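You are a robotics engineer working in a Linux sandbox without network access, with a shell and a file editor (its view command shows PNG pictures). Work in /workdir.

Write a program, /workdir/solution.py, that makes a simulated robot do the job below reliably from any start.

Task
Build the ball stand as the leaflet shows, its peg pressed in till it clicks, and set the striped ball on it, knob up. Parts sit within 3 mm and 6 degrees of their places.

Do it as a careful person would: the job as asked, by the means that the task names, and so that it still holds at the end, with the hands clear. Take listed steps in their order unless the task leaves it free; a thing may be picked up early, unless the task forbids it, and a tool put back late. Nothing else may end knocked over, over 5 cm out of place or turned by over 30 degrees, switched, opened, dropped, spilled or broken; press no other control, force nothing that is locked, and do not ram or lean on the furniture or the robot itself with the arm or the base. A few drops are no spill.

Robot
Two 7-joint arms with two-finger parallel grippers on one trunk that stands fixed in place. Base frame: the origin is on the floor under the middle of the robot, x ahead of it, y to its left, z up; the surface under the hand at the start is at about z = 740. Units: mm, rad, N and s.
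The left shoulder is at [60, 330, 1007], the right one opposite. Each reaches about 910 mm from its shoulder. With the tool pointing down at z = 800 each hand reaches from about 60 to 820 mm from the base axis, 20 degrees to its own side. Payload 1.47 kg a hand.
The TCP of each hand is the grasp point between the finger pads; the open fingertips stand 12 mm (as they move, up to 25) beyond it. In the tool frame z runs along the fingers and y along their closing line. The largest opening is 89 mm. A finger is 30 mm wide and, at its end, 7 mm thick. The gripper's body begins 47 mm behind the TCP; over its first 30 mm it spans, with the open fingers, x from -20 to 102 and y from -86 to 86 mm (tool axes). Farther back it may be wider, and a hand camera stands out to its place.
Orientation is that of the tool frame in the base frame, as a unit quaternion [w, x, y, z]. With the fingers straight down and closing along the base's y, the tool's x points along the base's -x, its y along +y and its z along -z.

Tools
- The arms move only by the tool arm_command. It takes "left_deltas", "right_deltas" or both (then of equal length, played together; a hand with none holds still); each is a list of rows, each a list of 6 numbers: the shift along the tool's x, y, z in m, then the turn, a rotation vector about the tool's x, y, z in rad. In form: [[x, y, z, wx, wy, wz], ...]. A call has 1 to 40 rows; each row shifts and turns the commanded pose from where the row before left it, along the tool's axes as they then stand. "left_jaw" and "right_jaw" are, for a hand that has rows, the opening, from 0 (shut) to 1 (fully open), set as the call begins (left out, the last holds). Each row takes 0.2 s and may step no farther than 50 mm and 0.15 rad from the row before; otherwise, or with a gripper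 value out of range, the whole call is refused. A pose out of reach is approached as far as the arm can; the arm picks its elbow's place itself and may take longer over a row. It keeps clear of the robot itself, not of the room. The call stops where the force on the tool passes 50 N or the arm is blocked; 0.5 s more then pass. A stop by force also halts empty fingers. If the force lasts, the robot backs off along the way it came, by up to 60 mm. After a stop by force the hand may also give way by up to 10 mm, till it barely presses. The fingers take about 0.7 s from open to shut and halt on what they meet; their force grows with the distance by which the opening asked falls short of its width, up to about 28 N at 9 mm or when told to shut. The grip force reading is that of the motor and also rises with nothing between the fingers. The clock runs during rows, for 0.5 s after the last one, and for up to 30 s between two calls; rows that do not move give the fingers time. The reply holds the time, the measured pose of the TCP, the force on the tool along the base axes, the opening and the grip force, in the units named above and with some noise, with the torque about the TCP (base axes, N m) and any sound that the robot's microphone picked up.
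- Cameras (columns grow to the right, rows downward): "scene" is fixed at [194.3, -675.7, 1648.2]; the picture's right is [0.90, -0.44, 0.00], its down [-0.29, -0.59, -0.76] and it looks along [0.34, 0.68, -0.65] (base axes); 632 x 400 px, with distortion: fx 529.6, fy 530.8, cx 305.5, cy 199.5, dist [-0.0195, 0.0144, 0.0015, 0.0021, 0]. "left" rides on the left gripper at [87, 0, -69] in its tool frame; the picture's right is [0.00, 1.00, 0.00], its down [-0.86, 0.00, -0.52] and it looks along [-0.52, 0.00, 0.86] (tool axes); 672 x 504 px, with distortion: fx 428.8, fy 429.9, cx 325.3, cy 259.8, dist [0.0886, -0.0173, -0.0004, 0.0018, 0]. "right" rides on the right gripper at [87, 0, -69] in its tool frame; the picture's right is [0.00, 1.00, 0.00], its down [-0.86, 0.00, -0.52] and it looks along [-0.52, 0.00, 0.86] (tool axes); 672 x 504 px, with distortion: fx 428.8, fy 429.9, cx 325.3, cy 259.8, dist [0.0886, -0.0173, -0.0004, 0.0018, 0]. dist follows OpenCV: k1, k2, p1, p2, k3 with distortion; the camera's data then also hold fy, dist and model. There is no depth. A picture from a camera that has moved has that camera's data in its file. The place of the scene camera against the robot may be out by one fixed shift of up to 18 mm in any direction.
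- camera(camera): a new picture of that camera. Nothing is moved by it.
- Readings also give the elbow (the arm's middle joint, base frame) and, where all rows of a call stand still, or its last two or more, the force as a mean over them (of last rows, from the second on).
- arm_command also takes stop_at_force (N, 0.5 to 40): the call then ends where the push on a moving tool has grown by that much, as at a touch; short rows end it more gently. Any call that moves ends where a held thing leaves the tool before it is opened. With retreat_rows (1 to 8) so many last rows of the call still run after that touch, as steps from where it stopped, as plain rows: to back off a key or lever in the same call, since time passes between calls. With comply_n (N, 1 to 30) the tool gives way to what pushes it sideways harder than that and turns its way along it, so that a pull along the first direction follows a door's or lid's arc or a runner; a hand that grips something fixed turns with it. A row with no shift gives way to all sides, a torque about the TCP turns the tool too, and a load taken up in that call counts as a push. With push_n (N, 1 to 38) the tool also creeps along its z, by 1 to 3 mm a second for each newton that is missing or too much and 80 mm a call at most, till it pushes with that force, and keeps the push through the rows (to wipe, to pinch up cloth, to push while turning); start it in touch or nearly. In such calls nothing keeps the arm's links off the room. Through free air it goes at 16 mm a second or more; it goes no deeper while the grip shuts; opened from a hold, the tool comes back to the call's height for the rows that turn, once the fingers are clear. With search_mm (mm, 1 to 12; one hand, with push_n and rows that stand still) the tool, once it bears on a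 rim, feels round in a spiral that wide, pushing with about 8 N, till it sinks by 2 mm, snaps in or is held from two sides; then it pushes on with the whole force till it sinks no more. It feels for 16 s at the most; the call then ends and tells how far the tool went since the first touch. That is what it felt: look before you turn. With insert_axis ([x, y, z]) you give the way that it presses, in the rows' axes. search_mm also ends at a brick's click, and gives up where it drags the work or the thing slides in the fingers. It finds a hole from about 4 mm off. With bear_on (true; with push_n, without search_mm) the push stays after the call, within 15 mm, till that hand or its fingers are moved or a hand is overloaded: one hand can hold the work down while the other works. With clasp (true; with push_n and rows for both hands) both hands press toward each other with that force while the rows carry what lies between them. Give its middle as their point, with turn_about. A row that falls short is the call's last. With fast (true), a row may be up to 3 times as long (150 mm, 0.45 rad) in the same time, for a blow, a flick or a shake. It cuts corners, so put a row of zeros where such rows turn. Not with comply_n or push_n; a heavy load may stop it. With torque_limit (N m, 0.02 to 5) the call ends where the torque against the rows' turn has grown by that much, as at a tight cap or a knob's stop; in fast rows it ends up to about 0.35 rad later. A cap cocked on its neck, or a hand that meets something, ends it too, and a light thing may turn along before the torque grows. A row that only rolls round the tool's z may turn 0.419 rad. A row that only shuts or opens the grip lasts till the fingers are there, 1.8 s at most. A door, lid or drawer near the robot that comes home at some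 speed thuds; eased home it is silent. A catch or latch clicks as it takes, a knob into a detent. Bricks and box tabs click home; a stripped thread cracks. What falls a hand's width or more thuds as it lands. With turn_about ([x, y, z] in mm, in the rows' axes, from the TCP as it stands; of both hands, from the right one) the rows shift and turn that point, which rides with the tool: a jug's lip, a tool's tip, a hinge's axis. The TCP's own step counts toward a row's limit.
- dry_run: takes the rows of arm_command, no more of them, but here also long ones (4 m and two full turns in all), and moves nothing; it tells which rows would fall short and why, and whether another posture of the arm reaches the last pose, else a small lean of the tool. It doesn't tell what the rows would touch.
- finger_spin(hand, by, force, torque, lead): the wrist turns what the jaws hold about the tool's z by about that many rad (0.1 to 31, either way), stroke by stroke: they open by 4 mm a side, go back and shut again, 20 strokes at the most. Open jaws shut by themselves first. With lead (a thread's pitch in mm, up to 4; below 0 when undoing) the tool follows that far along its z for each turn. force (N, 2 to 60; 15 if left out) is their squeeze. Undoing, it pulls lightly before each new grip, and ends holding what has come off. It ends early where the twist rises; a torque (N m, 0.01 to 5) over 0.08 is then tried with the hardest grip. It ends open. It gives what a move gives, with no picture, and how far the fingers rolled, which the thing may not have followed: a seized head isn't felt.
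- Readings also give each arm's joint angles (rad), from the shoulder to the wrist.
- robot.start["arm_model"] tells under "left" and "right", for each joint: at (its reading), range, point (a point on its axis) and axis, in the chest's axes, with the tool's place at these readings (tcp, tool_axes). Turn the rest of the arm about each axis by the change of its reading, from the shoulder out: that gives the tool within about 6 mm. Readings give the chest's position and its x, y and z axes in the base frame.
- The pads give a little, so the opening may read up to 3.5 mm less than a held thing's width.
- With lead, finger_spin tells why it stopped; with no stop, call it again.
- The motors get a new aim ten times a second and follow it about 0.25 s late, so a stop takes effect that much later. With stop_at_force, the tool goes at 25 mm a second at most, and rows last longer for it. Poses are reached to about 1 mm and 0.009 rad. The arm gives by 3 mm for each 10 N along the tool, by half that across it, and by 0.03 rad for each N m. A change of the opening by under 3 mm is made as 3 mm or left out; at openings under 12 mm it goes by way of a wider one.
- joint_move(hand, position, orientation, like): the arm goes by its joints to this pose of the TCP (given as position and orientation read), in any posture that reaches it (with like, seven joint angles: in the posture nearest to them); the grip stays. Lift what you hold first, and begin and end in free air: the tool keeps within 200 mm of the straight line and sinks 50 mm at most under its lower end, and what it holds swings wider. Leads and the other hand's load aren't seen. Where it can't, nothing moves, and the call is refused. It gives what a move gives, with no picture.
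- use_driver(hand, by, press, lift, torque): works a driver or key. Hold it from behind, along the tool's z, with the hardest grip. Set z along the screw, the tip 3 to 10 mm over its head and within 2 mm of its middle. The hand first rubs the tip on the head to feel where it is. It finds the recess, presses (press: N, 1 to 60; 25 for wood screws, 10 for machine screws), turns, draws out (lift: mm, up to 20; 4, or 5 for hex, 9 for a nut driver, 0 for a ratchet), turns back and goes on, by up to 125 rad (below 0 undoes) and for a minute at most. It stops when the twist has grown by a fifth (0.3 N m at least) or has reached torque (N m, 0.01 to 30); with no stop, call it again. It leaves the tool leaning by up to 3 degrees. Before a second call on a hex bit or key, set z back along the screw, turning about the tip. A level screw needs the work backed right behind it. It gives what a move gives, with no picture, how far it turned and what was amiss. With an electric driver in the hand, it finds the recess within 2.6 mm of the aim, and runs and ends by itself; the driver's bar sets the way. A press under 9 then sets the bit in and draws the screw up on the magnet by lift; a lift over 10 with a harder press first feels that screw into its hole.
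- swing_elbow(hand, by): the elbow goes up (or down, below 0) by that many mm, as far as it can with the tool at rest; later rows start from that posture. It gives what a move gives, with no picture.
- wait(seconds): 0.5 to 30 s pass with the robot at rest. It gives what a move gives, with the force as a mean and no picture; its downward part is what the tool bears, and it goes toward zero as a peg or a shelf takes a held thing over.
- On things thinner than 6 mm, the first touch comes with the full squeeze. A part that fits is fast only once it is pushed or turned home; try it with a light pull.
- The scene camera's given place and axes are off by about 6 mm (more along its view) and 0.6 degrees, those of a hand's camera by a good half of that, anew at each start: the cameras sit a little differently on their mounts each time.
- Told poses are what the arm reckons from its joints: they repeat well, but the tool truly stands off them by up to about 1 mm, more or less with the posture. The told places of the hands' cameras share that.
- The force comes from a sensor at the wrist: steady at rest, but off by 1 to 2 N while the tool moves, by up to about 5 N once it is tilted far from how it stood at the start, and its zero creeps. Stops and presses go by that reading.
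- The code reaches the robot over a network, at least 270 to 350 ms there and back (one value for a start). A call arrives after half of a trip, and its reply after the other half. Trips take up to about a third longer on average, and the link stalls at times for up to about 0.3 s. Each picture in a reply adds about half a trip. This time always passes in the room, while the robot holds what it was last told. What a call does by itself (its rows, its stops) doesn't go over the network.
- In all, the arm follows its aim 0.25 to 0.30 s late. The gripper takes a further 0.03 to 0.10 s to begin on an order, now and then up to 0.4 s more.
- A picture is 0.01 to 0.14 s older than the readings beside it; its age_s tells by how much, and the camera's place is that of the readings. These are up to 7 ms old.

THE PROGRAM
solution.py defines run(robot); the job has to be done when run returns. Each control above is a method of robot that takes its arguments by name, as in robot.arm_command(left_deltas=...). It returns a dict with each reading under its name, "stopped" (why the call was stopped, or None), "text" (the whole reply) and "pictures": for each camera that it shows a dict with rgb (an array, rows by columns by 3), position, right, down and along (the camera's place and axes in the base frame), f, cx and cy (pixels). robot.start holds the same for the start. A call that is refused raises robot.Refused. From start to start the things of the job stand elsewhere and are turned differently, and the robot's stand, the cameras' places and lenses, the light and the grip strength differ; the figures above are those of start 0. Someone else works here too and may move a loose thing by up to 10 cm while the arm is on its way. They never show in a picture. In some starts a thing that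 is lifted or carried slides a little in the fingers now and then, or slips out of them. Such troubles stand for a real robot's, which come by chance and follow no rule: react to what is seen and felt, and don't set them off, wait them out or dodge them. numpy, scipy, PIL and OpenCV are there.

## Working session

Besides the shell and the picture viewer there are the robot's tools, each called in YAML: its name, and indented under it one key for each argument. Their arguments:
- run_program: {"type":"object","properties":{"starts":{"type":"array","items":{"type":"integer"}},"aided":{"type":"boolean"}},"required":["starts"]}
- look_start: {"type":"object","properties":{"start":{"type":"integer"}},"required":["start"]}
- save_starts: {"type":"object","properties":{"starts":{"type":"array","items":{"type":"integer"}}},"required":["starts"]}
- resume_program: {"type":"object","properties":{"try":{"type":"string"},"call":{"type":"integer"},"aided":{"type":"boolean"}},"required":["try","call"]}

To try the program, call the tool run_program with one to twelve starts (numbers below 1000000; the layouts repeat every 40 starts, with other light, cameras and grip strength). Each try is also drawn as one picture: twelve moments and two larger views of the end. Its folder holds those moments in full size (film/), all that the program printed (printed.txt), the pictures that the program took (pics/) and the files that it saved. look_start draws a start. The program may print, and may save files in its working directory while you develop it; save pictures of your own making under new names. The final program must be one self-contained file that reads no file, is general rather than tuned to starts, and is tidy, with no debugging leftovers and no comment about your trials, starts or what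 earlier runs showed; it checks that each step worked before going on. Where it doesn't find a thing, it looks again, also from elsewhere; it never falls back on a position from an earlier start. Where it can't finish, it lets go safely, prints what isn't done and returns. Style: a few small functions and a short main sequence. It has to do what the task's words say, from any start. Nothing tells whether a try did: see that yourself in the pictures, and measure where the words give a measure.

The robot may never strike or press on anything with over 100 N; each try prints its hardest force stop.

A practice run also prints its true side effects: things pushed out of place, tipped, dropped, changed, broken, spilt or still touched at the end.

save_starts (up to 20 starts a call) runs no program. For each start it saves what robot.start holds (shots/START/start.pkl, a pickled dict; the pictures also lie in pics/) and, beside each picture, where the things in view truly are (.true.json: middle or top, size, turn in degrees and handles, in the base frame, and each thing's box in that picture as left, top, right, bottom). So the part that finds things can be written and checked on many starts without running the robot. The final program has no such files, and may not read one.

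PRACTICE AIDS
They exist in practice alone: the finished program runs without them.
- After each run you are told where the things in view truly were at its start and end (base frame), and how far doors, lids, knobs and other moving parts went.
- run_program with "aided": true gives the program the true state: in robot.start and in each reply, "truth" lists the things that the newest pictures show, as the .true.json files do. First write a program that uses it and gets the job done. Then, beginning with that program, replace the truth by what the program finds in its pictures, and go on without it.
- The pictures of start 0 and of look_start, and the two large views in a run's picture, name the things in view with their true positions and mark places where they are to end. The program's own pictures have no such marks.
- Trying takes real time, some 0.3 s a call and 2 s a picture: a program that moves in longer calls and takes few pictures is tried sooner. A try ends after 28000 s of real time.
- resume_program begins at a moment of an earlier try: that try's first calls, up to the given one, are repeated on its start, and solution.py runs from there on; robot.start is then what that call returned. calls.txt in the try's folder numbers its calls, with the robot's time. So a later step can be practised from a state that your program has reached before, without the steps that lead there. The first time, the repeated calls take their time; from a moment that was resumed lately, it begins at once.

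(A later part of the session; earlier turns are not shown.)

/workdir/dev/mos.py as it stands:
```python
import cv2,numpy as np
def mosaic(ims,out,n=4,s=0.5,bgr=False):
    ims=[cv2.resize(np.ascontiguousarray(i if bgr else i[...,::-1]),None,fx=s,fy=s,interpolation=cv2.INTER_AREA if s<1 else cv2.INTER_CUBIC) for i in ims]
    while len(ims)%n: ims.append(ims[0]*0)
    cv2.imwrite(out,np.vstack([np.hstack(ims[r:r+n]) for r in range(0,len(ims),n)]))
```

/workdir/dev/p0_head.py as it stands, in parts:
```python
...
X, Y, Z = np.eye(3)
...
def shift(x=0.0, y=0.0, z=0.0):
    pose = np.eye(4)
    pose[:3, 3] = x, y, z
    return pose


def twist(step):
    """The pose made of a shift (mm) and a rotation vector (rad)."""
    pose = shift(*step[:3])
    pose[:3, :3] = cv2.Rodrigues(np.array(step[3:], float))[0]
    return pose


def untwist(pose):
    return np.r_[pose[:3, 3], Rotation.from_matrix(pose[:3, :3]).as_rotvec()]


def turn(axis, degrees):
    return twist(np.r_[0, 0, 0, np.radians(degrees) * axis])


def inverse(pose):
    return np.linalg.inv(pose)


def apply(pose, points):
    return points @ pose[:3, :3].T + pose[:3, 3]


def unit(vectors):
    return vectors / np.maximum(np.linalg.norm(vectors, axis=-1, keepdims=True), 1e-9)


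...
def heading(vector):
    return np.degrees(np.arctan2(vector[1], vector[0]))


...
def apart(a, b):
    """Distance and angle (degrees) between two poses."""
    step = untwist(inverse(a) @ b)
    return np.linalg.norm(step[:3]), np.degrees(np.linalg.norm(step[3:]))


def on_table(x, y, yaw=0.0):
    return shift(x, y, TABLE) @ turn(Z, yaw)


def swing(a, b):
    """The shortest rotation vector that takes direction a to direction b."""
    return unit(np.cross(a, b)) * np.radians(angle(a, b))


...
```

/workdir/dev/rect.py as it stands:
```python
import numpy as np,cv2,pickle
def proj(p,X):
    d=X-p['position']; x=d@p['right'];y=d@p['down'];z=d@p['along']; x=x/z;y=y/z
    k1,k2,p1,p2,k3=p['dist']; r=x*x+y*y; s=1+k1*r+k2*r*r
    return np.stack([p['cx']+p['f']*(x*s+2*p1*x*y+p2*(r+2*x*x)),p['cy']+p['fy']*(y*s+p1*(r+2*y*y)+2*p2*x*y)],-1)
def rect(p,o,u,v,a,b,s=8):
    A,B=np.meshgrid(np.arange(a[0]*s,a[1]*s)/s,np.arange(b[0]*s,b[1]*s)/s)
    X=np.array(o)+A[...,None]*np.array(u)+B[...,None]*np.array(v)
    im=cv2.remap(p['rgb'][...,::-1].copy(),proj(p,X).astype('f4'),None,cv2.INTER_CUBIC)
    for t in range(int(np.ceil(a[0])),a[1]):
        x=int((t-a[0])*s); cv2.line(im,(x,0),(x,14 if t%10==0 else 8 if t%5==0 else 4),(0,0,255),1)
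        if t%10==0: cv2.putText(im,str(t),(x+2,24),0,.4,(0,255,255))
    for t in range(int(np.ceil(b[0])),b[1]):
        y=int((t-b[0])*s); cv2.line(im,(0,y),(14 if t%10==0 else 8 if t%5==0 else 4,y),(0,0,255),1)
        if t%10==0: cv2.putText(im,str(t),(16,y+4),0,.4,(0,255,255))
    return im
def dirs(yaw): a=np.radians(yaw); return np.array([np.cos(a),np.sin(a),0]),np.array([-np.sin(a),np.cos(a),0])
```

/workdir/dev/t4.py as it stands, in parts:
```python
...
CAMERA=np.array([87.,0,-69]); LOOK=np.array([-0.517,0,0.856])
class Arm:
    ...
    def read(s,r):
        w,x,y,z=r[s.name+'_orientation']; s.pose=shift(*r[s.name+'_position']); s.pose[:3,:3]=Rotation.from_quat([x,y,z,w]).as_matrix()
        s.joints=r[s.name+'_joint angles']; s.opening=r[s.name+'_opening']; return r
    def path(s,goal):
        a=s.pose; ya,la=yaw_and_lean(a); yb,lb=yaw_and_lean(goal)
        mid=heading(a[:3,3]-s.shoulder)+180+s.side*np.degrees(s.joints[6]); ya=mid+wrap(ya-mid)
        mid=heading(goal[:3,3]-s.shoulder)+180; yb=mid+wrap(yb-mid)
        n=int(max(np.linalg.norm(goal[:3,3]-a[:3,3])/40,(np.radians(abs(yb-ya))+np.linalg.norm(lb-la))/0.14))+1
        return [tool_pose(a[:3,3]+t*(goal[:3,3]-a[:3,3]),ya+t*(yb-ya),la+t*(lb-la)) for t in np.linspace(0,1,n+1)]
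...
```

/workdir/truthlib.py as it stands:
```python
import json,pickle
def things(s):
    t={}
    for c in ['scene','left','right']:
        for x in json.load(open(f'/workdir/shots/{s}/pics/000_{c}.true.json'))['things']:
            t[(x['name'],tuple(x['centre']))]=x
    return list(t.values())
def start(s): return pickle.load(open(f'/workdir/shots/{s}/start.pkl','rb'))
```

```bash
cd /workdir; ls runs; cat runs/*_start35/printed.txt
```

```text
002_start1
004_start3
005_start3
006_start4
007_start13
008_start2
008_start23
008_start3
008_start34
008_start35
008_start9
left [0.8 0.3] [0.435, -0.374, -0.705, 2.135, -0.244, 1.3, -0.166] None 5.5
reset [-0.367, -0.267, -0.016, 2.138, -0.007, 1.271, -0.38] 7.5
right [1.3 0.3] [0.468, -0.379, -0.73, 2.128, -0.255, 1.307, -0.155] None 13.2
reset [-0.375, -0.265, -0.007, 2.135, -0.005, 1.274, -0.379] 15.2
left [0.8 0.4] [-0.199, -0.747, 0.15, 2.67, 0.215, 0.679, -0.187] None 17.0
left [1.4 0.4] [-0.253, 0.124, 0.246, 1.913, -0.031, 0.564, -0.002] None 20.0
left [1.2 0.4] [0.15, 0.353, 0.361, 1.597, -0.517, 0.782, 0.749] None 22.9
left [1.5 0.2] [0.258, -0.382, 0.424, 2.363, -0.272, 0.721, 0.859] None 25.8
left [0.2 0.2] [0.562, -0.126, -0.248, 2.047, -0.033, 1.213, -2.463] None 32.1
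left [0.4 0.4] [0.586, 0.365, -0.244, 1.621, 0.094, 1.173, -1.251] None 35.4
left [0.4 0.2] [0.7, 0.421, -0.805, 1.679, 0.328, 1.178, 1.384] None 41.5
left [0.9 0.3] [0.66, -0.463, -0.871, 2.129, -0.356, 1.333, -0.072] None 45.4
reset [-0.372, -0.267, -0.012, 2.136, -0.005, 1.272, -0.384] 47.6
right [1.2 0.6] [-0.202, -0.754, 0.152, 2.679, 0.222, 0.674, -0.204] None 49.5
right [1.5 0.2] [-0.267, 0.127, 0.258, 1.911, -0.04, 0.569, 0.009] None 52.4
right [1.4 0.2] [0.187, 0.344, 0.314, 1.597, -0.487, 0.773, 0.735] None 55.5
right [1.1 0.1] [0.244, -0.389, 0.433, 2.37, -0.262, 0.716, 0.846] None 58.5
right [0.8 0.3] [0.55, -0.124, -0.237, 2.046, -0.033, 1.211, -2.464] None 64.7
right [0.9 0.5] [0.576, 0.367, -0.232, 1.621, 0.091, 1.173, -1.25] None 68.0
right [1.  0.4] [0.717, 0.429, -0.829, 1.681, 0.344, 1.18, 1.37] None 74.2
right [1.5 0.6] [0.667, -0.464, -0.869, 2.129, -0.367, 1.337, -0.054] None 78.1
reset [-0.374, -0.267, -0.01, 2.138, -0.002, 1.272, -0.382] 80.3
```

```bash
cd /workdir && python3 -c "
import sys;sys.path.insert(0,'dev')
from rect import *
from scipy.spatial.transform import Rotation as Ro
P=pickle.load(open('runs/005_start3/pics.pkl','rb'))
out=[]
for i,ax,off in ((3,1,15),(4,1,15),(5,1,15),(2,0,-20)):
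    pic,_,r=P[i]; w,x,y,z=r['left_orientation']; R=Ro.from_quat([x,y,z,w]).as_matrix(); o=np.array(r['left_position'])
    o=o+R[:,1-ax]*(off if ax==1 else 0)
    pic=dict(pic,rgb=(255*(pic['rgb']/255.)**0.55).astype('uint8'))
    im=rect(pic,o,R[:,ax],R[:,2],(-100,100) if i==3 else (-70,70) if ax==1 else (-90,120),(-190,40),s=3)
    out.append(im)
cv2.imwrite('v/a.png',np.hstack(out))
"
```

```text
(no output)
```

View /workdir/v/a.png

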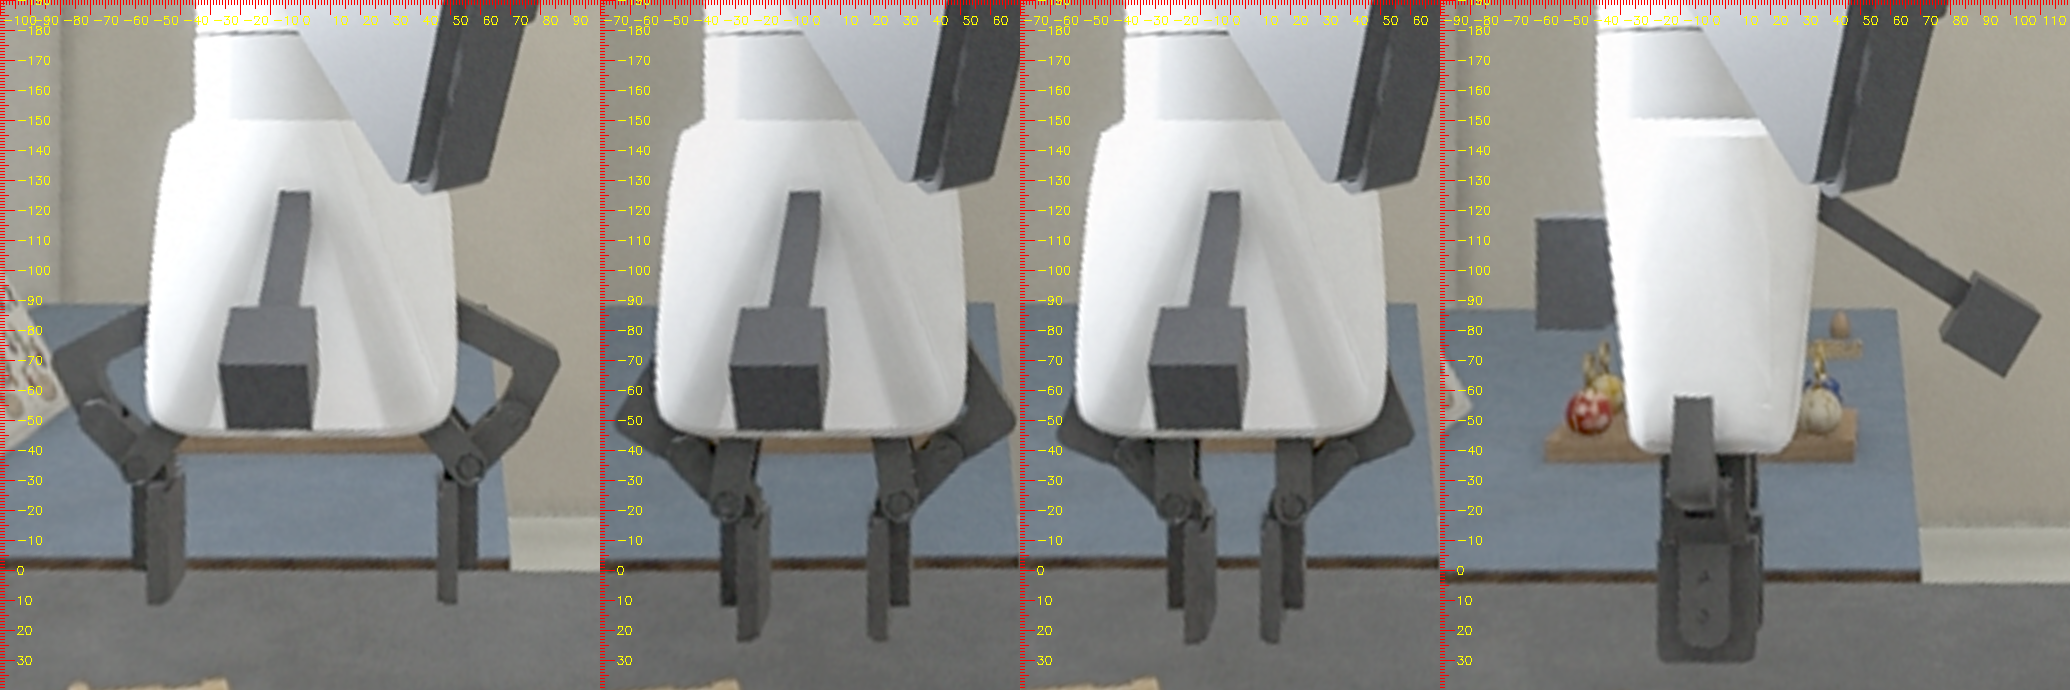

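```bash
cd /workdir && cat > dev/p1_shapes.py <<'E'

# ---------------------------------------------------------------- shapes

class Shape:
    """Boxes (x0, x1, y0, y1, z0, z1), rings about z (r0, r1, z0, z1), a sphere and the rims of holes (x, y, r, z)."""

    def __init__(self, boxes=(), rings=(), sphere=0, holes=(), spacing=1.5):
        self.boxes = np.sort(np.array(boxes, float).reshape(-1, 3, 2), axis=2)
        self.rings, self.sphere, self.holes, self.spacing = rings, sphere, holes, spacing
        corners = [*self.boxes.transpose(0, 2, 1).reshape(-1, 3), *([np.ones(3) * sphere, -np.ones(3) * sphere]
                                                                    if sphere else [])]
        corners += [(s * r, s * r, z) for _, r, z0, z1 in rings for s, z in ((-1, z0), (1, z1))]
        self.low, self.high = np.min(corners, axis=0), np.max(corners, axis=0)
        self.middle, self.radius = (self.low + self.high) / 2, np.linalg.norm(self.high - self.low) / 2
        self.edges = self.skin = None

    def distance(self, points):
        """Signed distance from the surface."""
        def signed(*gaps):
            return np.sqrt(sum(np.maximum(g, 0) ** 2 for g in gaps)) + np.minimum(np.maximum.reduce(gaps), 0)
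        x, y, z = np.moveaxis(points, -1, 0)
        best = np.sqrt(x * x + y * y + z * z) - self.sphere if self.sphere else np.full(x.shape, np.inf)
        for box in self.boxes:
            best = np.minimum(best, signed(*(np.maximum(lo - v, v - hi) for v, (lo, hi) in zip((x, y, z), box))))
        for r0, r1, z0, z1 in self.rings:
            r = np.hypot(x, y)
            best = np.minimum(best, signed(np.maximum((r0 or -r1) - r, r - r1), np.maximum(z0 - z, z - z1)))
        return best

    def surface(self):
        """Points spread over the surface, and its edges."""
        if self.skin is None:
            parts = [self.sphere * directions(500)] if self.sphere else []
            for box in self.boxes:
                grid = np.stack(np.meshgrid(*(np.linspace(lo, hi, int((hi - lo) / (4 * self.spacing)) + 2)
                                              for lo, hi in box)), -1).reshape(-1, 3)
                parts.append(grid[((grid == box[:, 0]) | (grid == box[:, 1])).any(axis=1)])
            for r0, r1, z0, z1 in self.rings:
                for r in np.linspace(max(r0, 1), r1, int((r1 - r0) / 8) + 2):
                    parts += [circle((0, 0, z), r, 4 * self.spacing)[0]
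                              for z in np.linspace(z0, z1, int((z1 - z0) / 6) + 2)]
            self.skin = np.concatenate(parts)
        return self.skin

    def creases(self):
        """Points on the fixed edges, with their tangents."""
        if self.edges is None:
            found = [circle((x, y, z), r, self.spacing) for x, y, r, z in self.holes]
            found += [circle((0, 0, z), r, self.spacing) for r0, r1, z0, z1 in self.rings
                      for r in (r0, r1) for z in (z0, z1) if r]
            for box, axis, i, j in itertools.product(self.boxes, range(3), (0, 1), (0, 1)):
                along, u, v = np.roll(np.eye(3), -axis, axis=0)
                corner = box[(axis + 1) % 3, i] * u + box[(axis + 2) % 3, j] * v
                points, tangents = segment(corner + box[axis, 0] * along, corner + box[axis, 1] * along, self.spacing)
                filled = sum(self.distance(points + 0.1 * (a * u + b * v)) < 0 for a in (-1, 1) for b in (-1, 1))
                found.append((points[filled % 2 == 1], tangents[filled % 2 == 1]))
            self.edges = [np.concatenate(column) for column in zip(*found)]
        return self.edges

    def outline(self, eye):
        """The fixed edges and the contours as seen from the eye, hidden ones included."""
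        found = [self.creases()]
        for _, r, z0, z1 in self.rings:
            if np.hypot(*eye[:2]) > 1.1 * r:
                for side in (-1, 1):
                    foot = r * turn(Z, heading(eye) + side * np.degrees(np.arccos(r / np.hypot(*eye[:2]))))[:3, 0]
                    found.append(segment(foot + z0 * Z, foot + z1 * Z, self.spacing))
        if self.sphere:
            ratio = self.sphere / np.linalg.norm(eye)
            points, tangents = circle(self.sphere * ratio * Z, self.sphere * np.sqrt(1 - ratio ** 2), self.spacing)
            facing = twist(np.r_[0, 0, 0, swing(Z, eye)])
            found.append((apply(facing, points), apply(facing, tangents)))
        return [np.concatenate(column) for column in zip(*found)]


def circle(centre, radius, spacing):
    t = np.linspace(0, 2 * np.pi, int(2 * np.pi * radius / spacing) + 4, endpoint=False)
    return centre + radius * np.c_[np.cos(t), np.sin(t), 0 * t], np.c_[-np.sin(t), np.cos(t), 0 * t]


def segment(a, b, spacing):
    length = np.linalg.norm(b - a)
    steps = np.linspace(1.2, length - 1.2, int(max(length - 2.4, 0) / spacing) + 2)
    return a + steps[:, None] * unit(b - a), np.tile(unit(b - a), (len(steps), 1))


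def directions(count):
    """Evenly spread unit vectors."""
    z, t = np.linspace(-1, 1, count), np.arange(count) * np.pi * (3 - np.sqrt(5))
    return np.c_[np.sqrt(1 - z * z) * np.cos(t), np.sqrt(1 - z * z) * np.sin(t), z]


NECK = 55.0  # from the stand's middle to a post


def rail_shape(z0, z1):
    """A rail whose middle is cut away but for the layer from z0 to z1."""
    half = [(10.5, NECK - 9.5, -10, 10), (NECK - 9.5, NECK + 9.5, -4, 4), (NECK + 9.5, 76, -10, 10)]
    return Shape([(s * x0, s * x1, y0, y1, 0, 24) for x0, x1, y0, y1 in half for s in (-1, 1)]
                 + [(-10.5, 10.5, -10, 10, z0, z1)], holes=[(0, 0, 4.1, z0), (0, 0, 4.1, z1)])


SHAPES = {
    "lower rail": rail_shape(0, 12),
    "cross rail": rail_shape(12, 24),
    "peg": Shape(rings=[(0, 3.75, 0, 20), (0, 8, 20, 34)], spacing=1),
    "post": Shape([(-9, 9, -9, -4.5, 0, 24), (-9, 9, 4.5, 9, 0, 24), (-9, 9, -9, 9, 24, 74)], [(0, 4, 74, 84)]),
    "top ring": Shape(rings=[(36, 67, 0, 10)], spacing=2,
                      holes=[(*NECK * a, 4.75, z) for a in (X[:2], Y[:2], -X[:2], -Y[:2]) for z in (0, 10)]),
    "ball": Shape(rings=[(0, 12, 46.5, 51), (0, 8.5, 51, 74)], sphere=48, spacing=2),
    "cork ring": Shape(rings=[(24, 36, 0, 14)], spacing=2),
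    "block": Shape([(-25, 25, -25, 25, 0, 24)], holes=[(0, 0, 4.1, 24)], spacing=2),
    "leaflet": Shape([(0, 1, -210, 210, 0, 297)], spacing=6),
}
LEAFLET_BULK = Shape([(0, 170, -210, 210, 0, 297)])

# The ways in which each kind of thing can lie on the table, the upright one first.
RAIL_RESTS = [np.eye(4), shift(0, 12, 10) @ turn(X, 90), shift(0, 0, 24) @ turn(X, 180)]
RESTS = {
    "lower rail": RAIL_RESTS,
    "cross rail": RAIL_RESTS,
    "peg": [shift(-17, 0, 8) @ turn(Y, 90), shift(0, 0, 34) @ turn(Y, 180)],
    "post": [np.eye(4)] + [shift(-42, 0, 9) @ turn(Y, 90) @ turn(Z, a) for a in (0, 90)],
    "top ring": [np.eye(4)],
    "ball": [shift(z=48)],
    "cork ring": [np.eye(4)],
    "block": [np.eye(4)],
    "leaflet": [turn(Y, 27)],
}


@dataclass(eq=False)
class Thing:
    kind: str
    pose: np.ndarray

    @property
    def shape(self):
        return SHAPES[self.kind]

    @property
    def middle(self):
        return apply(self.pose, self.shape.middle)

    @property
    def solid(self):
        return LEAFLET_BULK if self.kind == "leaflet" else self.shape, self.pose


def nearness(points, solids, limit=30.0):
    """The distance of each point from the nearest of the (shape, pose) pairs, up to the limit."""
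    flat = points.reshape(-1, 3)
    best = np.full(len(flat), float(limit))
    low, high = flat.min(axis=0, initial=np.inf), flat.max(axis=0, initial=-np.inf)
    for shape, pose in solids:
        middle = apply(pose, shape.middle)
        if np.linalg.norm(middle - np.clip(middle, low, high)) < shape.radius + limit:
            local = (flat - pose[:3, 3]) @ pose[:3, :3]
            near = ((local > shape.low - limit) & (local < shape.high + limit)).all(axis=1)
            if near.any():
                best[near] = np.minimum(best[near], shape.distance(local[near]))
    return best.reshape(points.shape[:-1])


def fingertip(opening):
    """How far the fingertips stand beyond the TCP."""
    return np.interp(opening, [0, 8, 27, 36, 53, 71, 89], [24.5, 25, 25, 24.4, 22.2, 18.2, 12])


def finger_boxes(opening):
    half, tip = opening / 2, fingertip(opening)
    parts = [(15, 0, 7, -42, 0), (9, 0, 14, -42, -11), (16, 2, 19, -62, -40), (8, 15, 32, -75, -46)]
    return [(-x, x, s * (half + y0), s * (half + y1), tip + z0, tip + z1)
            for x, y0, y1, z0, z1 in parts for s in (-1, 1)]

E
cat > dev/p2_vision.py <<'E'

# ---------------------------------------------------------------- pictures

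class Picture:
    """A hand camera's picture, with its colours referred to the grey of the table."""

    def __init__(self, data, arm):
        self.arm, self.opening = arm, arm.opening
        self.told = shift(*data["position"])
        self.told[:3, :3] = Rotation.from_matrix(np.c_[data["right"], data["down"], data["along"]]).as_matrix()
        self.tool = self.told @ inverse(CAMERA)
        self.focal, self.centre = np.array([data["f"], data.get("fy", data["f"])]), np.array([data["cx"], data["cy"]])
        self.lens = data.get("dist", np.zeros(5))
        self.sway = np.eye(4)
        rgb = cv2.GaussianBlur(np.asarray(data["rgb"], np.float32), (0, 0), 0.6)
        self.size = np.array(rgb.shape[1::-1])
        self.rgb = rgb / table_grey(rgb)
        red, green, blue = np.moveaxis(np.log(cv2.GaussianBlur(self.rgb, (0, 0), 0.8) + 0.1), -1, 0)
        self.maps = {"wood": ramp(red - blue, 0.12, 0.26) * ramp(red - green, 0.95, 0.75),
                     "red": ramp(red - green, 0.65, 0.9), "blue": ramp(blue - red, 0.35, 0.6)}
        self.maps["stripes"] = self.maps["red"] + self.maps["blue"]
        self.maps["paper"] = np.maximum(ramp(green, 0.4, 0.55), np.maximum(self.maps["wood"], self.maps["stripes"]))

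    @property
    def pose(self):
        return self.told @ self.arm.mount @ self.sway

    def project(self, points):
        """Pixels of the points, and which of them lie in the picture."""
        local = (points - self.pose[:3, 3]) @ self.pose[:3, :3]
        x, y = np.moveaxis(np.clip(local[..., :2] / np.maximum(local[..., 2:], 1), -1.5, 1.5), -1, 0)
        k1, k2, p1, p2, k3 = self.lens
        r = x * x + y * y
        gain = 1 + r * (k1 + r * (k2 + r * k3))
        pixels = self.centre + self.focal * np.stack([x * gain + 2 * p1 * x * y + p2 * (r + 2 * x * x),
                                                      y * gain + p1 * (r + 2 * y * y) + 2 * p2 * x * y], -1)
        return pixels, (local[..., 2] > 20) & (r < 1.5) & ((pixels > 3) & (pixels < self.size - 4)).all(axis=-1)

    def covered(self, solids, margin):
        """The pixels that the fingers or the given solids cover, widened by a margin."""
        mask = np.zeros(self.size[::-1], np.uint8)
        corners = [(np.array(list(itertools.product(*np.reshape(box, (3, 2))))), self.tool)
                   for box in finger_boxes(self.opening)]
        for shape, pose in solids:
            corners += [(np.array(list(itertools.product(*box))), pose) for box in shape.boxes]
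            corners += [(shape.sphere * directions(300), pose)] if shape.sphere else []
            for r0, r1, z0, z1 in shape.rings:
                rims = np.stack([circle(z * Z, 1, 0.3)[0] * [r, r, 1] for r in (r0, r1) for z in (z0, z1)], 1)
                corners += [(np.r_[a, b], pose) for a, b in zip(rims, np.roll(rims, 1, axis=0))]
        for points, pose in corners:
            pixels, seen = self.project(apply(pose, points))
            if seen.any():
                cv2.fillConvexPoly(mask, cv2.convexHull(np.round(pixels).astype(np.int32)), 1)
        return cv2.dilate(mask, cv2.getStructuringElement(cv2.MORPH_ELLIPSE, (2 * margin + 1,) * 2))

    def hidden(self, points, thing, others):
        """Which points of the thing are out of sight."""
        toward = unit(self.pose[:3, 3] - points)[:, None]
        ray = points[:, None] + np.r_[0.7, 1.5, 2.5, 4, 6:60:3, 60:260:6][:, None] * toward
        ahead = (ray - self.pose[:3, 3]) @ self.pose[:3, 2] > 15
        own = nearness(ray[:, :26], [(thing.shape, thing.pose)], 1) < -0.1
        fingers = nearness(ray, [(Shape(finger_boxes(self.opening)), self.tool)], 4) < 2.5
        return own.any(axis=1) | (ahead & (fingers | (nearness(ray, others, 2) < 0.7))).any(axis=1)


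def table_grey(rgb):
    """The median colour of the pixels that look most like the table."""
    pixels = rgb[:330:4, ::4].reshape(-1, 3) + 1
    tint = np.log(pixels[:, 0] / pixels[:, 2])
    return np.median(pixels[np.abs(tint - np.percentile(tint, 25)) < 0.1], axis=0)


def ramp(values, zero, one):
    return np.clip((values - zero) / (one - zero), 0, 1)


def sample(image, pixels):
    flat = pixels.reshape(-1, 2).astype(np.float32)
    padded = np.pad(flat, ((0, 512 - len(flat) % 512), (0, 0))).reshape(-1, 512, 2)
    values = cv2.remap(image, padded, None, cv2.INTER_LINEAR, borderMode=cv2.BORDER_REPLICATE)
    return values.reshape(-1, *image.shape[2:])[:len(flat)].reshape(*pixels.shape[:-1], *image.shape[2:])


# ---------------------------------------------------------------- fitting models to edges

def visible_edges(picture, thing, others):
    """Points on the thing's edges that the picture shows, and their tangents, in the thing's frame."""
    points, tangents = thing.shape.outline(apply(inverse(thing.pose), picture.pose[:3, 3]))
    keep = picture.project(apply(thing.pose, points))[1]
    if keep.any():
        keep[keep] = ~picture.hidden(apply(thing.pose, points[keep]), thing, others)
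    return points[keep], tangents[keep]


def match_edges(picture, pose, edges, reach):
    """Looks across each edge, reach pixels to either side, for the picture's edge.

    Returns the points, the change of their pixels across the edge for each mm, the offsets found and their weights.
    """
    points = apply(pose, edges[0])
    pixels = picture.project(points)[0]
    jacobian = np.stack([picture.project(points + 0.1 * axis)[0] - pixels for axis in (X, Y, Z)], -1) / 0.1
    along = unit(np.einsum("nij,nj->ni", jacobian, edges[1] @ pose[:3, :3].T))
    across = np.c_[-along[:, 1], along[:, 0]]
    offsets = np.arange(-reach - 1.5, reach + 1.6, 0.5)
    line = pixels[:, None] + offsets[:, None] * across[:, None]
    profile = sum(sample(picture.rgb, line + t * along[:, None]) for t in (-1, 0, 1)) / 3
    change = (profile[:, 3:] - profile[:, :-3]) / 1.5
    offsets = offsets[:-3] + 0.75
    slope = np.sqrt(change.mean(axis=2) ** 2 + 3 * (change[..., 0] - change[..., 2]) ** 2)
    left, mid, right = slope[:, :-2], slope[:, 1:-1], slope[:, 2:]
    merit = np.sqrt(mid) * ((mid >= left) & (mid > right)) * np.exp(-(offsets[1:-1] / reach) ** 2)
    best = np.arange(len(points)), merit.argmax(axis=1)
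    bend = np.maximum(2 * mid[best] - left[best] - right[best], 1e-6)
    offset = offsets[1:-1][best[1]] + 0.25 * np.clip((right[best] - left[best]) / bend, -1, 1)
    weight = ramp(mid[best], 0.025, 0.15) * (merit[best] > 0)
    return points, np.einsum("ni,nij->nj", across, jacobian), offset, weight


def sensitivity(frame, points, gradients):
    """The change of the pixels for a small twist of the points in the given frame."""
    local, gradients = apply(inverse(frame), points), gradients @ frame[:3, :3]
    return np.c_[gradients, np.cross(local, gradients)]


def trust(offset, weight, reach):
    return weight / (1 + (offset / (0.3 * reach)) ** 2)


ON_TABLE = np.array([30, 30, 0.01, 1e-4, 1e-4, 0.5])
FREE = np.array([30, 30, 30, 0.5, 0.5, 0.5])


def fit(thing, pictures, others, leeway=ON_TABLE, frame=None, reaches=(8, 4, 2)):
    """Moves the thing onto its edges. Leeway is how far it may be off, along and about the frame's axes."""
    frame = shift(*thing.middle) if frame is None else frame
    local, total = inverse(frame) @ thing.pose, np.zeros(6)
    for reach in reaches:
        edges = [(p, e) for p in pictures for e in [visible_edges(p, thing, others)] if len(e[0]) > 5]
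        for _ in range(3):
            normal, pull = np.diag(1 / leeway ** 2.0), -total / leeway ** 2.0
            for picture, seen in edges:
                points, gradients, offset, weight = match_edges(picture, thing.pose, seen, reach)
                rows = sensitivity(frame, points, gradients)
                weighted = rows.T * trust(offset, weight, reach)
                normal, pull = normal + weighted @ rows, pull + weighted @ offset
            total = total + np.linalg.solve(normal, pull)
            thing.pose = frame @ twist(total) @ local
    return support(thing, pictures, others)


def support(thing, pictures, others, tolerance=1.2):
    """The share of the thing's visible edges that the pictures confirm, and their number."""
    hits = count = 0
    for picture in pictures:
        edges = visible_edges(picture, thing, others)
        if len(edges[0]):
            offset, weight = match_edges(picture, thing.pose, edges, 2 * tolerance)[2:]
            hits, count = hits + np.sum(np.sqrt(weight) * np.exp(-(offset / tolerance) ** 4)), count + len(offset)
    return hits / (count + 5), count


def solids(things, *but):
    return [(thing.shape, thing.pose) for thing in things if thing not in but]


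def calibrate(arms, things, pictures, scene):
    """Finds how the cameras truly sit on the hands, from things on the table seen from many sides."""
    leeway = np.concatenate([[3, 3, 3, 0.008, 0.008, 0.008]] * len(arms) + [ON_TABLE] * len(things)
                            + [[0.4, 0.4, 0.4, 7e-4, 7e-4, 7e-4]] * len(pictures))
    total = np.zeros(len(leeway))
    starts = [(shift(*thing.middle), thing.pose) for thing in things]
    for reach in (10, 6, 3, 2):
        edges = [(i, j, visible_edges(picture, thing, solids(scene, thing)))
                 for i, picture in enumerate(pictures) for j, thing in enumerate(things)]
        for _ in range(3):
            normal, pull = np.diag(1 / leeway ** 2), -total / leeway ** 2
            for i, j, seen in (e for e in edges if len(e[2][0]) > 10):
                picture = pictures[i]
                points, gradients, offset, weight = match_edges(picture, things[j].pose, seen, reach)
                by_camera = -sensitivity(picture.pose, points, gradients)
                rows = np.c_[by_camera, sensitivity(starts[j][0], points, gradients), by_camera]
                blocks = arms.index(picture.arm), len(arms) + j, len(arms) + len(things) + i
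                index = np.concatenate([6 * block + np.arange(6) for block in blocks])
                weighted = rows.T * trust(offset, weight, reach)
                normal[np.ix_(index, index)] += weighted @ rows
                pull[index] += weighted @ offset
            total += np.linalg.solve(normal, pull)
            steps = [twist(step) for step in total.reshape(-1, 6)]
            for arm in arms:
                arm.mount = steps.pop(0)
            for thing, (frame, pose) in zip(things, starts):
                thing.pose = frame @ steps.pop(0) @ inverse(frame) @ pose
            for picture in pictures:
                picture.sway = steps.pop(0)

E
python3 - <<'E'
import pickle,numpy as np
from scipy.spatial.transform import Rotation as Ro
# nominal camera pose in the tool frame
A=[]
import glob
for f in glob.glob('/workdir/runs/008*/pics.pkl'):
    P,T=pickle.load(open(f,'rb'))
    for p in P:
        C=np.eye(4);C[:3,3]=p['position'];C[:3,:3]=np.c_[p['right'],p['down'],p['along']]
        A.append(np.linalg.inv(p['tool'])@C)
    print([ (round(p['f'],1),p['cx'],p['cy'],p['rgb'].shape,list(p['dist'])) for p in P[:2]])
print(np.round(np.mean(A,0),4),np.round(np.std(A,0),4))
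E
```

```text
[(428.8, 325.3, 259.8, (504, 672, 3), [np.float64(0.0886), np.float64(-0.0173), np.float64(-0.0004), np.float64(0.0018), np.float64(0.0)]), (428.8, 325.3, 259.8, (504, 672, 3), [np.float64(0.0886), np.float64(-0.0173), np.float64(-0.0004), np.float64(0.0018), np.float64(0.0)])]
[(428.8, 325.3, 259.8, (504, 672, 3), [np.float64(0.0886), np.float64(-0.0173), np.float64(-0.0004), np.float64(0.0018), np.float64(0.0)]), (428.8, 325.3, 259.8, (504, 672, 3), [np.float64(0.0886), np.float64(-0.0173), np.float64(-0.0004), np.float64(0.0018), np.float64(0.0)])]
[(428.8, 325.3, 259.8, (504, 672, 3), [np.float64(0.0886), np.float64(-0.0173), np.float64(-0.0004), np.float64(0.0018), np.float64(0.0)]), (428.8, 325.3, 259.8, (504, 672, 3), [np.float64(0.0886), np.float64(-0.0173), np.float64(-0.0004), np.float64(0.0018), np.float64(0.0)])]
[(428.8, 325.3, 259.8, (504, 672, 3), [np.float64(0.0886), np.float64(-0.0173), np.float64(-0.0004), np.float64(0.0018), np.float64(0.0)]), (428.8, 325.3, 259.8, (504, 672, 3), [np.float64(0.0886), np.float64(-0.0173), np.float64(-0.0004), np.float64(0.0018), np.float64(0.0)])]
[(428.8, 325.3, 259.8, (504, 672, 3), [np.float64(0.0886), np.float64(-0.0173), np.float64(-0.0004), np.float64(0.0018), np.float64(0.0)]), (428.8, 325.3, 259.8, (504, 672, 3), [np.float64(0.0886), np.float64(-0.0173), np.float64(-0.0004), np.float64(0.0018), np.float64(0.0)])]
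[(428.8, 325.3, 259.8, (504, 672, 3), [np.float64(0.0886), np.float64(-0.0173), np.float64(-0.0004), np.float64(0.0018), np.float64(0.0)]), (428.8, 325.3, 259.8, (504, 672, 3), [np.float64(0.0886), np.float64(-0.0173), np.float64(-0.0004), np.float64(0.0018), np.float64(0.0)])]
[[ 2.00000e-04 -8.56000e-01 -5.16900e-01  8.68352e+01]
 [ 1.00000e+00  2.00000e-04  0.00000e+00  2.20000e-02]
 [ 1.00000e-04 -5.16900e-01  8.56000e-01 -6.95025e+01]
 [ 0.00000e+00  0.00000e+00  0.00000e+00  1.00000e+00]] [[0.0015 0.0006 0.0009 0.5229]
 [0.     0.0014 0.0011 0.5139]
 [0.0011 0.0009 0.0006 0.2664]
 [0.     0.     0.     0.    ]]
```

```bash
cd /workdir && python3 - <<'E'
from truthlib import *
import numpy as np
from scipy.spatial.transform import Rotation as Ro
A=[];S=set()
for s in range(40):
    d=start(s)
    for n in ('left','right'):
        p=d['pictures'][n]; w,x,y,z=d[n+'_orientation']; T=np.eye(4);T[:3,:3]=Ro.from_quat([x,y,z,w]).as_matrix();T[:3,3]=d[n+'_position']
        C=np.eye(4);C[:3,3]=p['position'];C[:3,:3]=np.c_[p['right'],p['down'],p['along']]
        A.append(np.linalg.inv(T)@C); S.add((p['f'],p['cx'],p['cy'],p['rgb'].shape,tuple(p['dist'])))
np.set_printoptions(suppress=True)
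print(np.round(np.mean(A,0),4),np.round(np.std(A,0),4),len(S))
print(np.round([[*start(s)['left_position'],*start(s)['right_position']] for s in range(40)]).min(0),np.round([[*start(s)['left_position'],*start(s)['right_position']] for s in range(40)]).max(0))
E
cat >> dev/p1_shapes.py <<'E'

CAMERA = shift(86.8, 0, -69.5) @ turn(Y, -31.13) @ turn(Z, 90)  # in the tool frame

E
cat > dev/off.py <<'E'
import pickle,glob,time,sys,os
import numpy as np
np.set_printoptions(suppress=True,precision=2,linewidth=150)
for f in ['p0_head','p1_shapes','p2_vision','p3_detect']:
    if os.path.exists(f'/workdir/dev/{f}.py'): exec(compile(open(f'/workdir/dev/{f}.py').read(),f,'exec'))
sys.path.insert(0,'/workdir');sys.path.insert(0,'/workdir/dev')
from mos import mosaic
import truthlib
class FA:
    def __init__(s,n): s.name=n;s.mount=np.eye(4);s.opening=88.8
def load(f):
    P,T=pickle.load(open(f,'rb')); arms={n:FA(n) for n in('left','right')}
    pics=[]
    for p in P:
        arms[p['hand']].opening=p['opening']; q=Picture(p,arms[p['hand']]); q.raw=p['rgb']; pics.append(q)
    return list(arms.values()),pics,T
KIND={'lower rail':'lower rail','cross rail':'cross rail','slotted post':'post','top ring':'top ring','peg block':'block','cork ring':'cork ring','locking peg':'peg','striped ball':'ball','leaflet':'leaflet'}
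def from_truth(T):
    out=[]
    for t in T:
        k=KIND.get(t['name'])
        if k is None or k=='leaflet' or (k=='ball' and t['tilt']>2): continue
        th=Thing(k,on_table(*t['centre'][:2],t['yaw'])@RESTS[k][0])
        if k=='ball': th.pose[2,3]=t['centre'][2]-13
        out.append(th)
    return out
def draw(pic,things,s=1,crop=None):
    im=cv2.resize(np.clip(255*(pic.raw/np.percentile(pic.raw,99.7))**0.8,0,255).astype('uint8'),None,fx=s,fy=s,interpolation=cv2.INTER_CUBIC)
    for t in things:
        e=visible_edges(pic,t,solids(things,t))
        if len(e[0]):
            for u,v in pic.project(apply(t.pose,e[0]))[0]: cv2.circle(im,(int((u+.5)*s),int((v+.5)*s)),0 if s<2 else 1,(0,255,255) if t.kind!='cross rail' else (255,0,255),-1)
    return im
E
cat > dev/o1.py <<'E'
exec(open('/workdir/dev/off.py').read())
for f in sorted(glob.glob('/workdir/runs/008*/pics.pkl')):
    arms,pics,T=load(f); th=from_truth(T); p0=[t.pose.copy() for t in th]
    t0=time.time(); calibrate(arms,[t for t in th if t.kind!='ball'],pics,th)
    print(f,time.time()-t0)
    for a in arms: print(untwist(a.mount)*[1,1,1,57.3,57.3,57.3])
    print('sway',np.std([untwist(p.sway)*[1,1,1,57.3,57.3,57.3] for p in pics],0))
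    for t,p in zip(th,p0): print(' ',t.kind,t.pose[:2,3]-p[:2,3],round(apart(t.pose,p)[1],1),np.round(support(t,pics,solids(th,t)),2),end=';')
    print()
mosaic([draw(pics[i],th) for i in (5,7,8,14)],'/workdir/v/a.png',2,1)
E
python3 dev/o1.py
```

```text
[[  0.      -0.8559  -0.5171  86.655 ]
 [  1.      -0.       0.0001  -0.0453]
 [ -0.0001  -0.5171   0.8559 -69.5697]
 [  0.       0.       0.       1.    ]] [[0.0012 0.0005 0.0008 0.4497]
 [0.     0.0012 0.001  0.4671]
 [0.001  0.0008 0.0005 0.1576]
 [0.     0.     0.     0.    ]] 1
[ 321.  142.  985.  366. -621.  984.] [ 568.  670. 1092.  580.  -66. 1093.]
/workdir/runs/008_start2/pics.pkl 9.35944128036499
[ 1.98  2.66 -1.95 -0.21 -0.13 -0.2 ]
[ 5.22  0.16  4.22  0.   -0.25  0.2 ]
sway [1.02 0.7  0.71 0.05 0.07 0.02]
  lower rail [-0.89  0.49] 0.1 [   0.73 6104.  ];  cross rail [-1.05  0.4 ] 0.3 [   0.75 4003.  ];  post [-1.08  0.88] 0.9 [   0.79 1227.  ];  post [-0.18  0.5 ] 0.8 [   0.79 2193.  ];  post [0.53 0.42] 0.9 [   0.82 2771.  ];  post [-0.6   0.13] 0.8 [   0.78 2383.  ];  top ring [ 0.44 -1.12] 0.5 [   0.5 4123. ];  peg [-2.5   0.38] 0.5 [   0.68 1013.  ];  block [-0.98 -1.12] 0.1 [   0.86 1544.  ];  cork ring [-0.85 -1.83] 4.9 [   0.92 1581.  ];
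/workdir/runs/008_start23/pics.pkl 6.953017711639404
[-1.68 -0.19  0.71 -0.12 -0.18 -0.01]
[-0.67  3.18  0.32 -0.22 -0.21  0.04]
sway [0.76 0.54 0.41 0.04 0.05 0.03]
  lower rail [ 0.19 -0.07] 0.5 [   0.78 5702.  ];  cross rail [0.5  1.79] 0.3 [   0.75 3307.  ];  post [0.08 0.72] 0.1 [   0.77 1696.  ];  post [0.17 1.66] 0.5 [   0.69 1901.  ];  post [0.56 0.31] 0.0 [   0.78 2165.  ];  post [0.67 0.78] 0.4 [   0.77 2043.  ];  top ring [ 0.66 -0.7 ] 0.3 [   0.74 3621.  ];  ball [0. 0.] 0.0 [   0.47 1376.  ];  peg [-0.42 -0.52] 0.1 [   0.61 1583.  ];  block [-0.01 -0.66] 0.0 [   0.81 1868.  ];  cork ring [ 0.11 -1.32] 3.9 [   0.79 2441.  ];
/workdir/runs/008_start3/pics.pkl 7.087918281555176
[ 0.5   2.67 -1.83 -0.21  0.02  0.2 ]
[-1.93 -1.15 -0.87 -0.24  0.11 -0.09]
sway [0.76 0.61 0.42 0.06 0.07 0.03]
  lower rail [-0.09  0.57] 0.2 [   0.7 4042. ];  cross rail [0.58 2.99] 0.1 [   0.81 4250.  ];  post [0.22 1.4 ] 0.6 [   0.73 2670.  ];  post [0.13 1.97] 0.6 [   0.8 1947. ];  post [0.07 1.54] 0.1 [   0.82 2156.  ];  post [0.02 1.87] 0.2 [   0.82 2348.  ];  top ring [ 0.94 -0.74] 0.0 [   0.89 4598.  ];  ball [0. 0.] 0.0 [   0.43 1226.  ];  peg [ 1.03 -0.23] 0.2 [   0.67 1748.  ];  block [ 0.31 -0.78] 0.1 [   0.79 1805.  ];  cork ring [ 0.59 -1.76] 3.1 [   0.89 2421.  ];
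/workdir/runs/008_start34/pics.pkl 8.794514417648315
[-0.35  0.95 -2.73 -0.13  0.1  -0.04]
[ 1.93  0.85 -2.03  0.28 -0.06  0.12]
sway [0.82 0.58 0.46 0.04 0.06 0.02]
  lower rail [-0.2  -1.35] 0.2 [   0.68 6163.  ];  cross rail [ 0.56 -0.92] 0.3 [   0.67 4753.  ];  post [ 0.21 -0.12] 0.0 [   0.81 2829.  ];  post [-0.14 -0.01] 0.3 [   0.78 3149.  ];  post [0.48 0.24] 0.1 [   0.8 2490. ];  post [0.53 0.66] 0.2 [   0.86 1720.  ];  top ring [-1.51 -0.12] 0.5 [   0.79 4767.  ];  peg [ 0.43 -2.37] 0.1 [   0.66 1132.  ];  block [-0.49 -1.65] 0.0 [   0.81 1888.  ];  cork ring [-0.21 -2.53] 7.1 [   0.9 2090. ];
/workdir/runs/008_start35/pics.pkl 8.409343481063843
[-1.12 -0.7  -3.71  0.13  0.25  0.15]
[-2.82  0.03 -1.48  0.09  0.1  -0.06]
sway [1.02 0.75 0.41 0.03 0.06 0.02]
  lower rail [-0.18 -0.92] 0.1 [   0.78 6087.  ];  cross rail [-0.11  1.33] 0.3 [   0.85 3399.  ];  post [ 0.57 -0.8 ] 0.4 [   0.78 2998.  ];  post [-0.13  0.27] 0.5 [   0.83 2137.  ];  post [ 0.32 -0.72] 1.1 [   0.82 2829.  ];  post [0.28 0.45] 0.7 [   0.8 2307. ];  top ring [ 1.1 -1.9] 0.0 [   0.77 4373.  ];  peg [-0.76 -2.35] 0.4 [   0.66 1171.  ];  block [-0.39 -2.06] 0.1 [   0.69 1821.  ];  cork ring [-1.27 -2.76] 20.4 [   0.59 2423.  ];
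/workdir/runs/008_start9/pics.pkl 8.870885133743286
[ 1.02 -1.58 -7.6  -0.28 -0.41 -0.08]
[ 0.12 -1.97  1.42  0.25  0.05 -0.16]
sway [1.05 0.7  0.52 0.04 0.07 0.02]
  lower rail [-0.27 -0.72] 0.0 [   0.84 5022.  ];  cross rail [0.69 1.38] 0.3 [   0.75 5184.  ];  post [ 1.21 -0.05] 0.1 [   0.79 3144.  ];  post [-0.03  1.26] 0.0 [   0.86 1789.  ];  post [0.68 0.82] 0.1 [   0.8 2304. ];  post [1.63 1.08] 0.5 [   0.88 1534.  ];  top ring [ 1.64 -0.25] 0.2 [   0.77 4865.  ];  peg [-0.24 -0.92] 0.2 [   0.72 1768.  ];  block [ 0.56 -1.3 ] 0.0 [   0.79 2026.  ];  cork ring [ 0.65 -2.18] 1.5 [   0.75 2452.  ];
```

View /workdir/v/a.png

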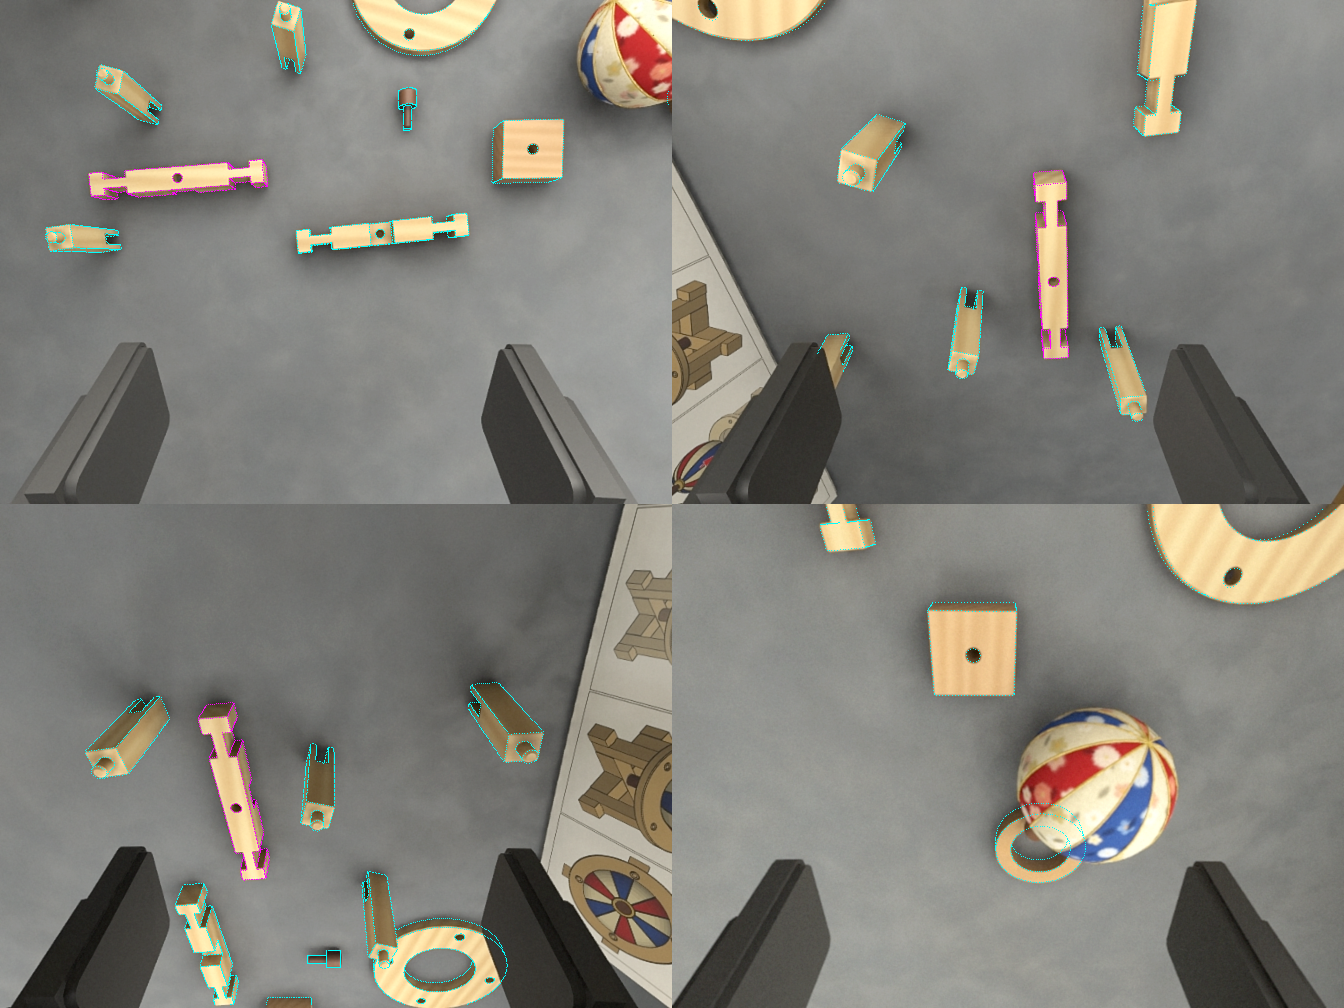

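```bash
cd /workdir && cat > dev/o2.py <<'E'
exec(open('/workdir/dev/off.py').read())
for f in sorted(glob.glob('/workdir/runs/008*/pics.pkl'))[:2]:
    P,T=pickle.load(open(f,'rb'))
    for p in P:
        C=np.eye(4);C[:3,3]=p['position'];C[:3,:3]=Rotation.from_matrix(np.c_[p['right'],p['down'],p['along']]).as_matrix()
        D=inverse(p['tool'])@C@inverse(CAMERA)
        print(p['hand'][0],untwist(D)*[1,1,1,1000,1000,1000],'world',p['tool'][:3,:3]@D[:3,3],p['age_s'])
E
python3 dev/o2.py
```

```text
l [-0.46 -0.87 -0.05 -0.28  0.57  2.19] world [ 0.46 -0.87  0.05] 0.092
r [-0.2  -0.09  0.02 -0.68 -0.63  1.01] world [ 0.2  -0.09 -0.02] 0.083
l [ 0.74  0.72  0.1  -2.73  0.25  2.82] world [ 0.69 -0.72  0.28] 0.067
l [ 0.52  0.3  -0.3   0.06  2.55  2.09] world [ 0.29 -0.29  0.52] 0.089
l [ 0.57  0.64  0.25 -1.48  0.65  0.88] world [ 0.61 -0.64  0.09] 0.091
l [ 0.66  0.6   0.1   1.18 -0.07  2.06] world [ 0.62 -0.6   0.25] 0.092
l [-0.19 -1.15 -0.31  0.07  0.66  0.45] world [ 0.57 -1.02  0.31] 0.07
l [ 0.59 -0.49 -0.23 -0.04 -0.12  2.75] world [ 0.49 -0.59  0.23] 0.082
l [-0.57  0.47  0.29  0.99  0.34  2.79] world [ 0.47 -0.57 -0.28] 0.083
r [ 0.05  0.19  0.05  0.16 -1.55  0.22] world [ 0.06 -0.19 -0.02] 0.1
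r [ 0.53  0.21  0.12 -1.99  0.34  2.33] world [ 0.52 -0.2   0.17] 0.089
r [ 0.21  0.63  0.26 -1.47 -1.07  0.99] world [ 0.31 -0.64 -0.11] 0.101
r [ 0.27  0.11  0.09 -0.33 -0.43  1.29] world [ 0.28 -0.11  0.06] 0.079
r [-0.48 -0.48 -0.22 -0.65  1.37  3.02] world [ 0.29 -0.61  0.22] 0.087
r [-0.05  0.    0.14 -0.18  0.68  0.72] world [ 0.   -0.05 -0.14] 0.079
r [-0.12 -0.16  0.35 -0.06 -0.3  -1.07] world [ 0.16  0.12 -0.35] 0.073
l [-1.07 -0.45 -0.06  1.06  0.43 -0.31] world [ 1.07 -0.45  0.06] 0.116
r [-0.29 -0.1   0.21  0.41  0.12 -0.31] world [ 0.29 -0.1  -0.21] 0.133
l [ 0.79  0.47  0.43 -1.97  0.17 -1.14] world [ 0.9  -0.48  0.05] 0.121
l [ 1.03  0.45 -0.06 -0.25  0.61 -1.96] world [ 0.85 -0.45  0.58] 0.12
l [ 1.03 -0.4   0.24  0.85 -0.15 -1.66] world [1.01 0.39 0.33] 0.126
l [ 0.57  0.19  0.57 -0.19 -1.37 -0.04] world [ 0.78 -0.19 -0.2 ] 0.113
l [-0.59 -0.74  0.32 -0.85  0.37 -0.85] world [ 0.8  -0.5  -0.32] 0.125
l [ 0.19 -0.69 -0.25  0.76  1.29  0.34] world [ 0.7  -0.19  0.24] 0.125
l [-0.5   0.77 -0.14  1.32 -1.43 -0.72] world [ 0.76 -0.5   0.15] 0.118
r [ 0.17  0.22 -0.17  1.25  0.33 -1.56] world [ 0.06 -0.22  0.24] 0.12
r [ 0.49  0.11 -0.09 -1.1   2.45 -1.32] world [ 0.38 -0.11  0.33] 0.127
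r [ 0.27  0.76  0.32 -0.67 -0.28 -1.06] world [ 0.4  -0.76 -0.14] 0.126
r [ 0.69  0.08  0.24 -0.85 -0.08 -1.17] world [ 0.72 -0.08  0.15] 0.103
r [-0.26  0.06 -0.17  1.75 -0.39 -0.94] world [ 0.26 -0.03  0.17] 0.109
r [-0.38  0.1  -0.03  0.7   0.04 -3.44] world [ 0.1  -0.38  0.04] 0.132
r [-0.02  0.05  0.05  0.12  1.15 -1.79] world [-0.05  0.02 -0.05] 0.121
```

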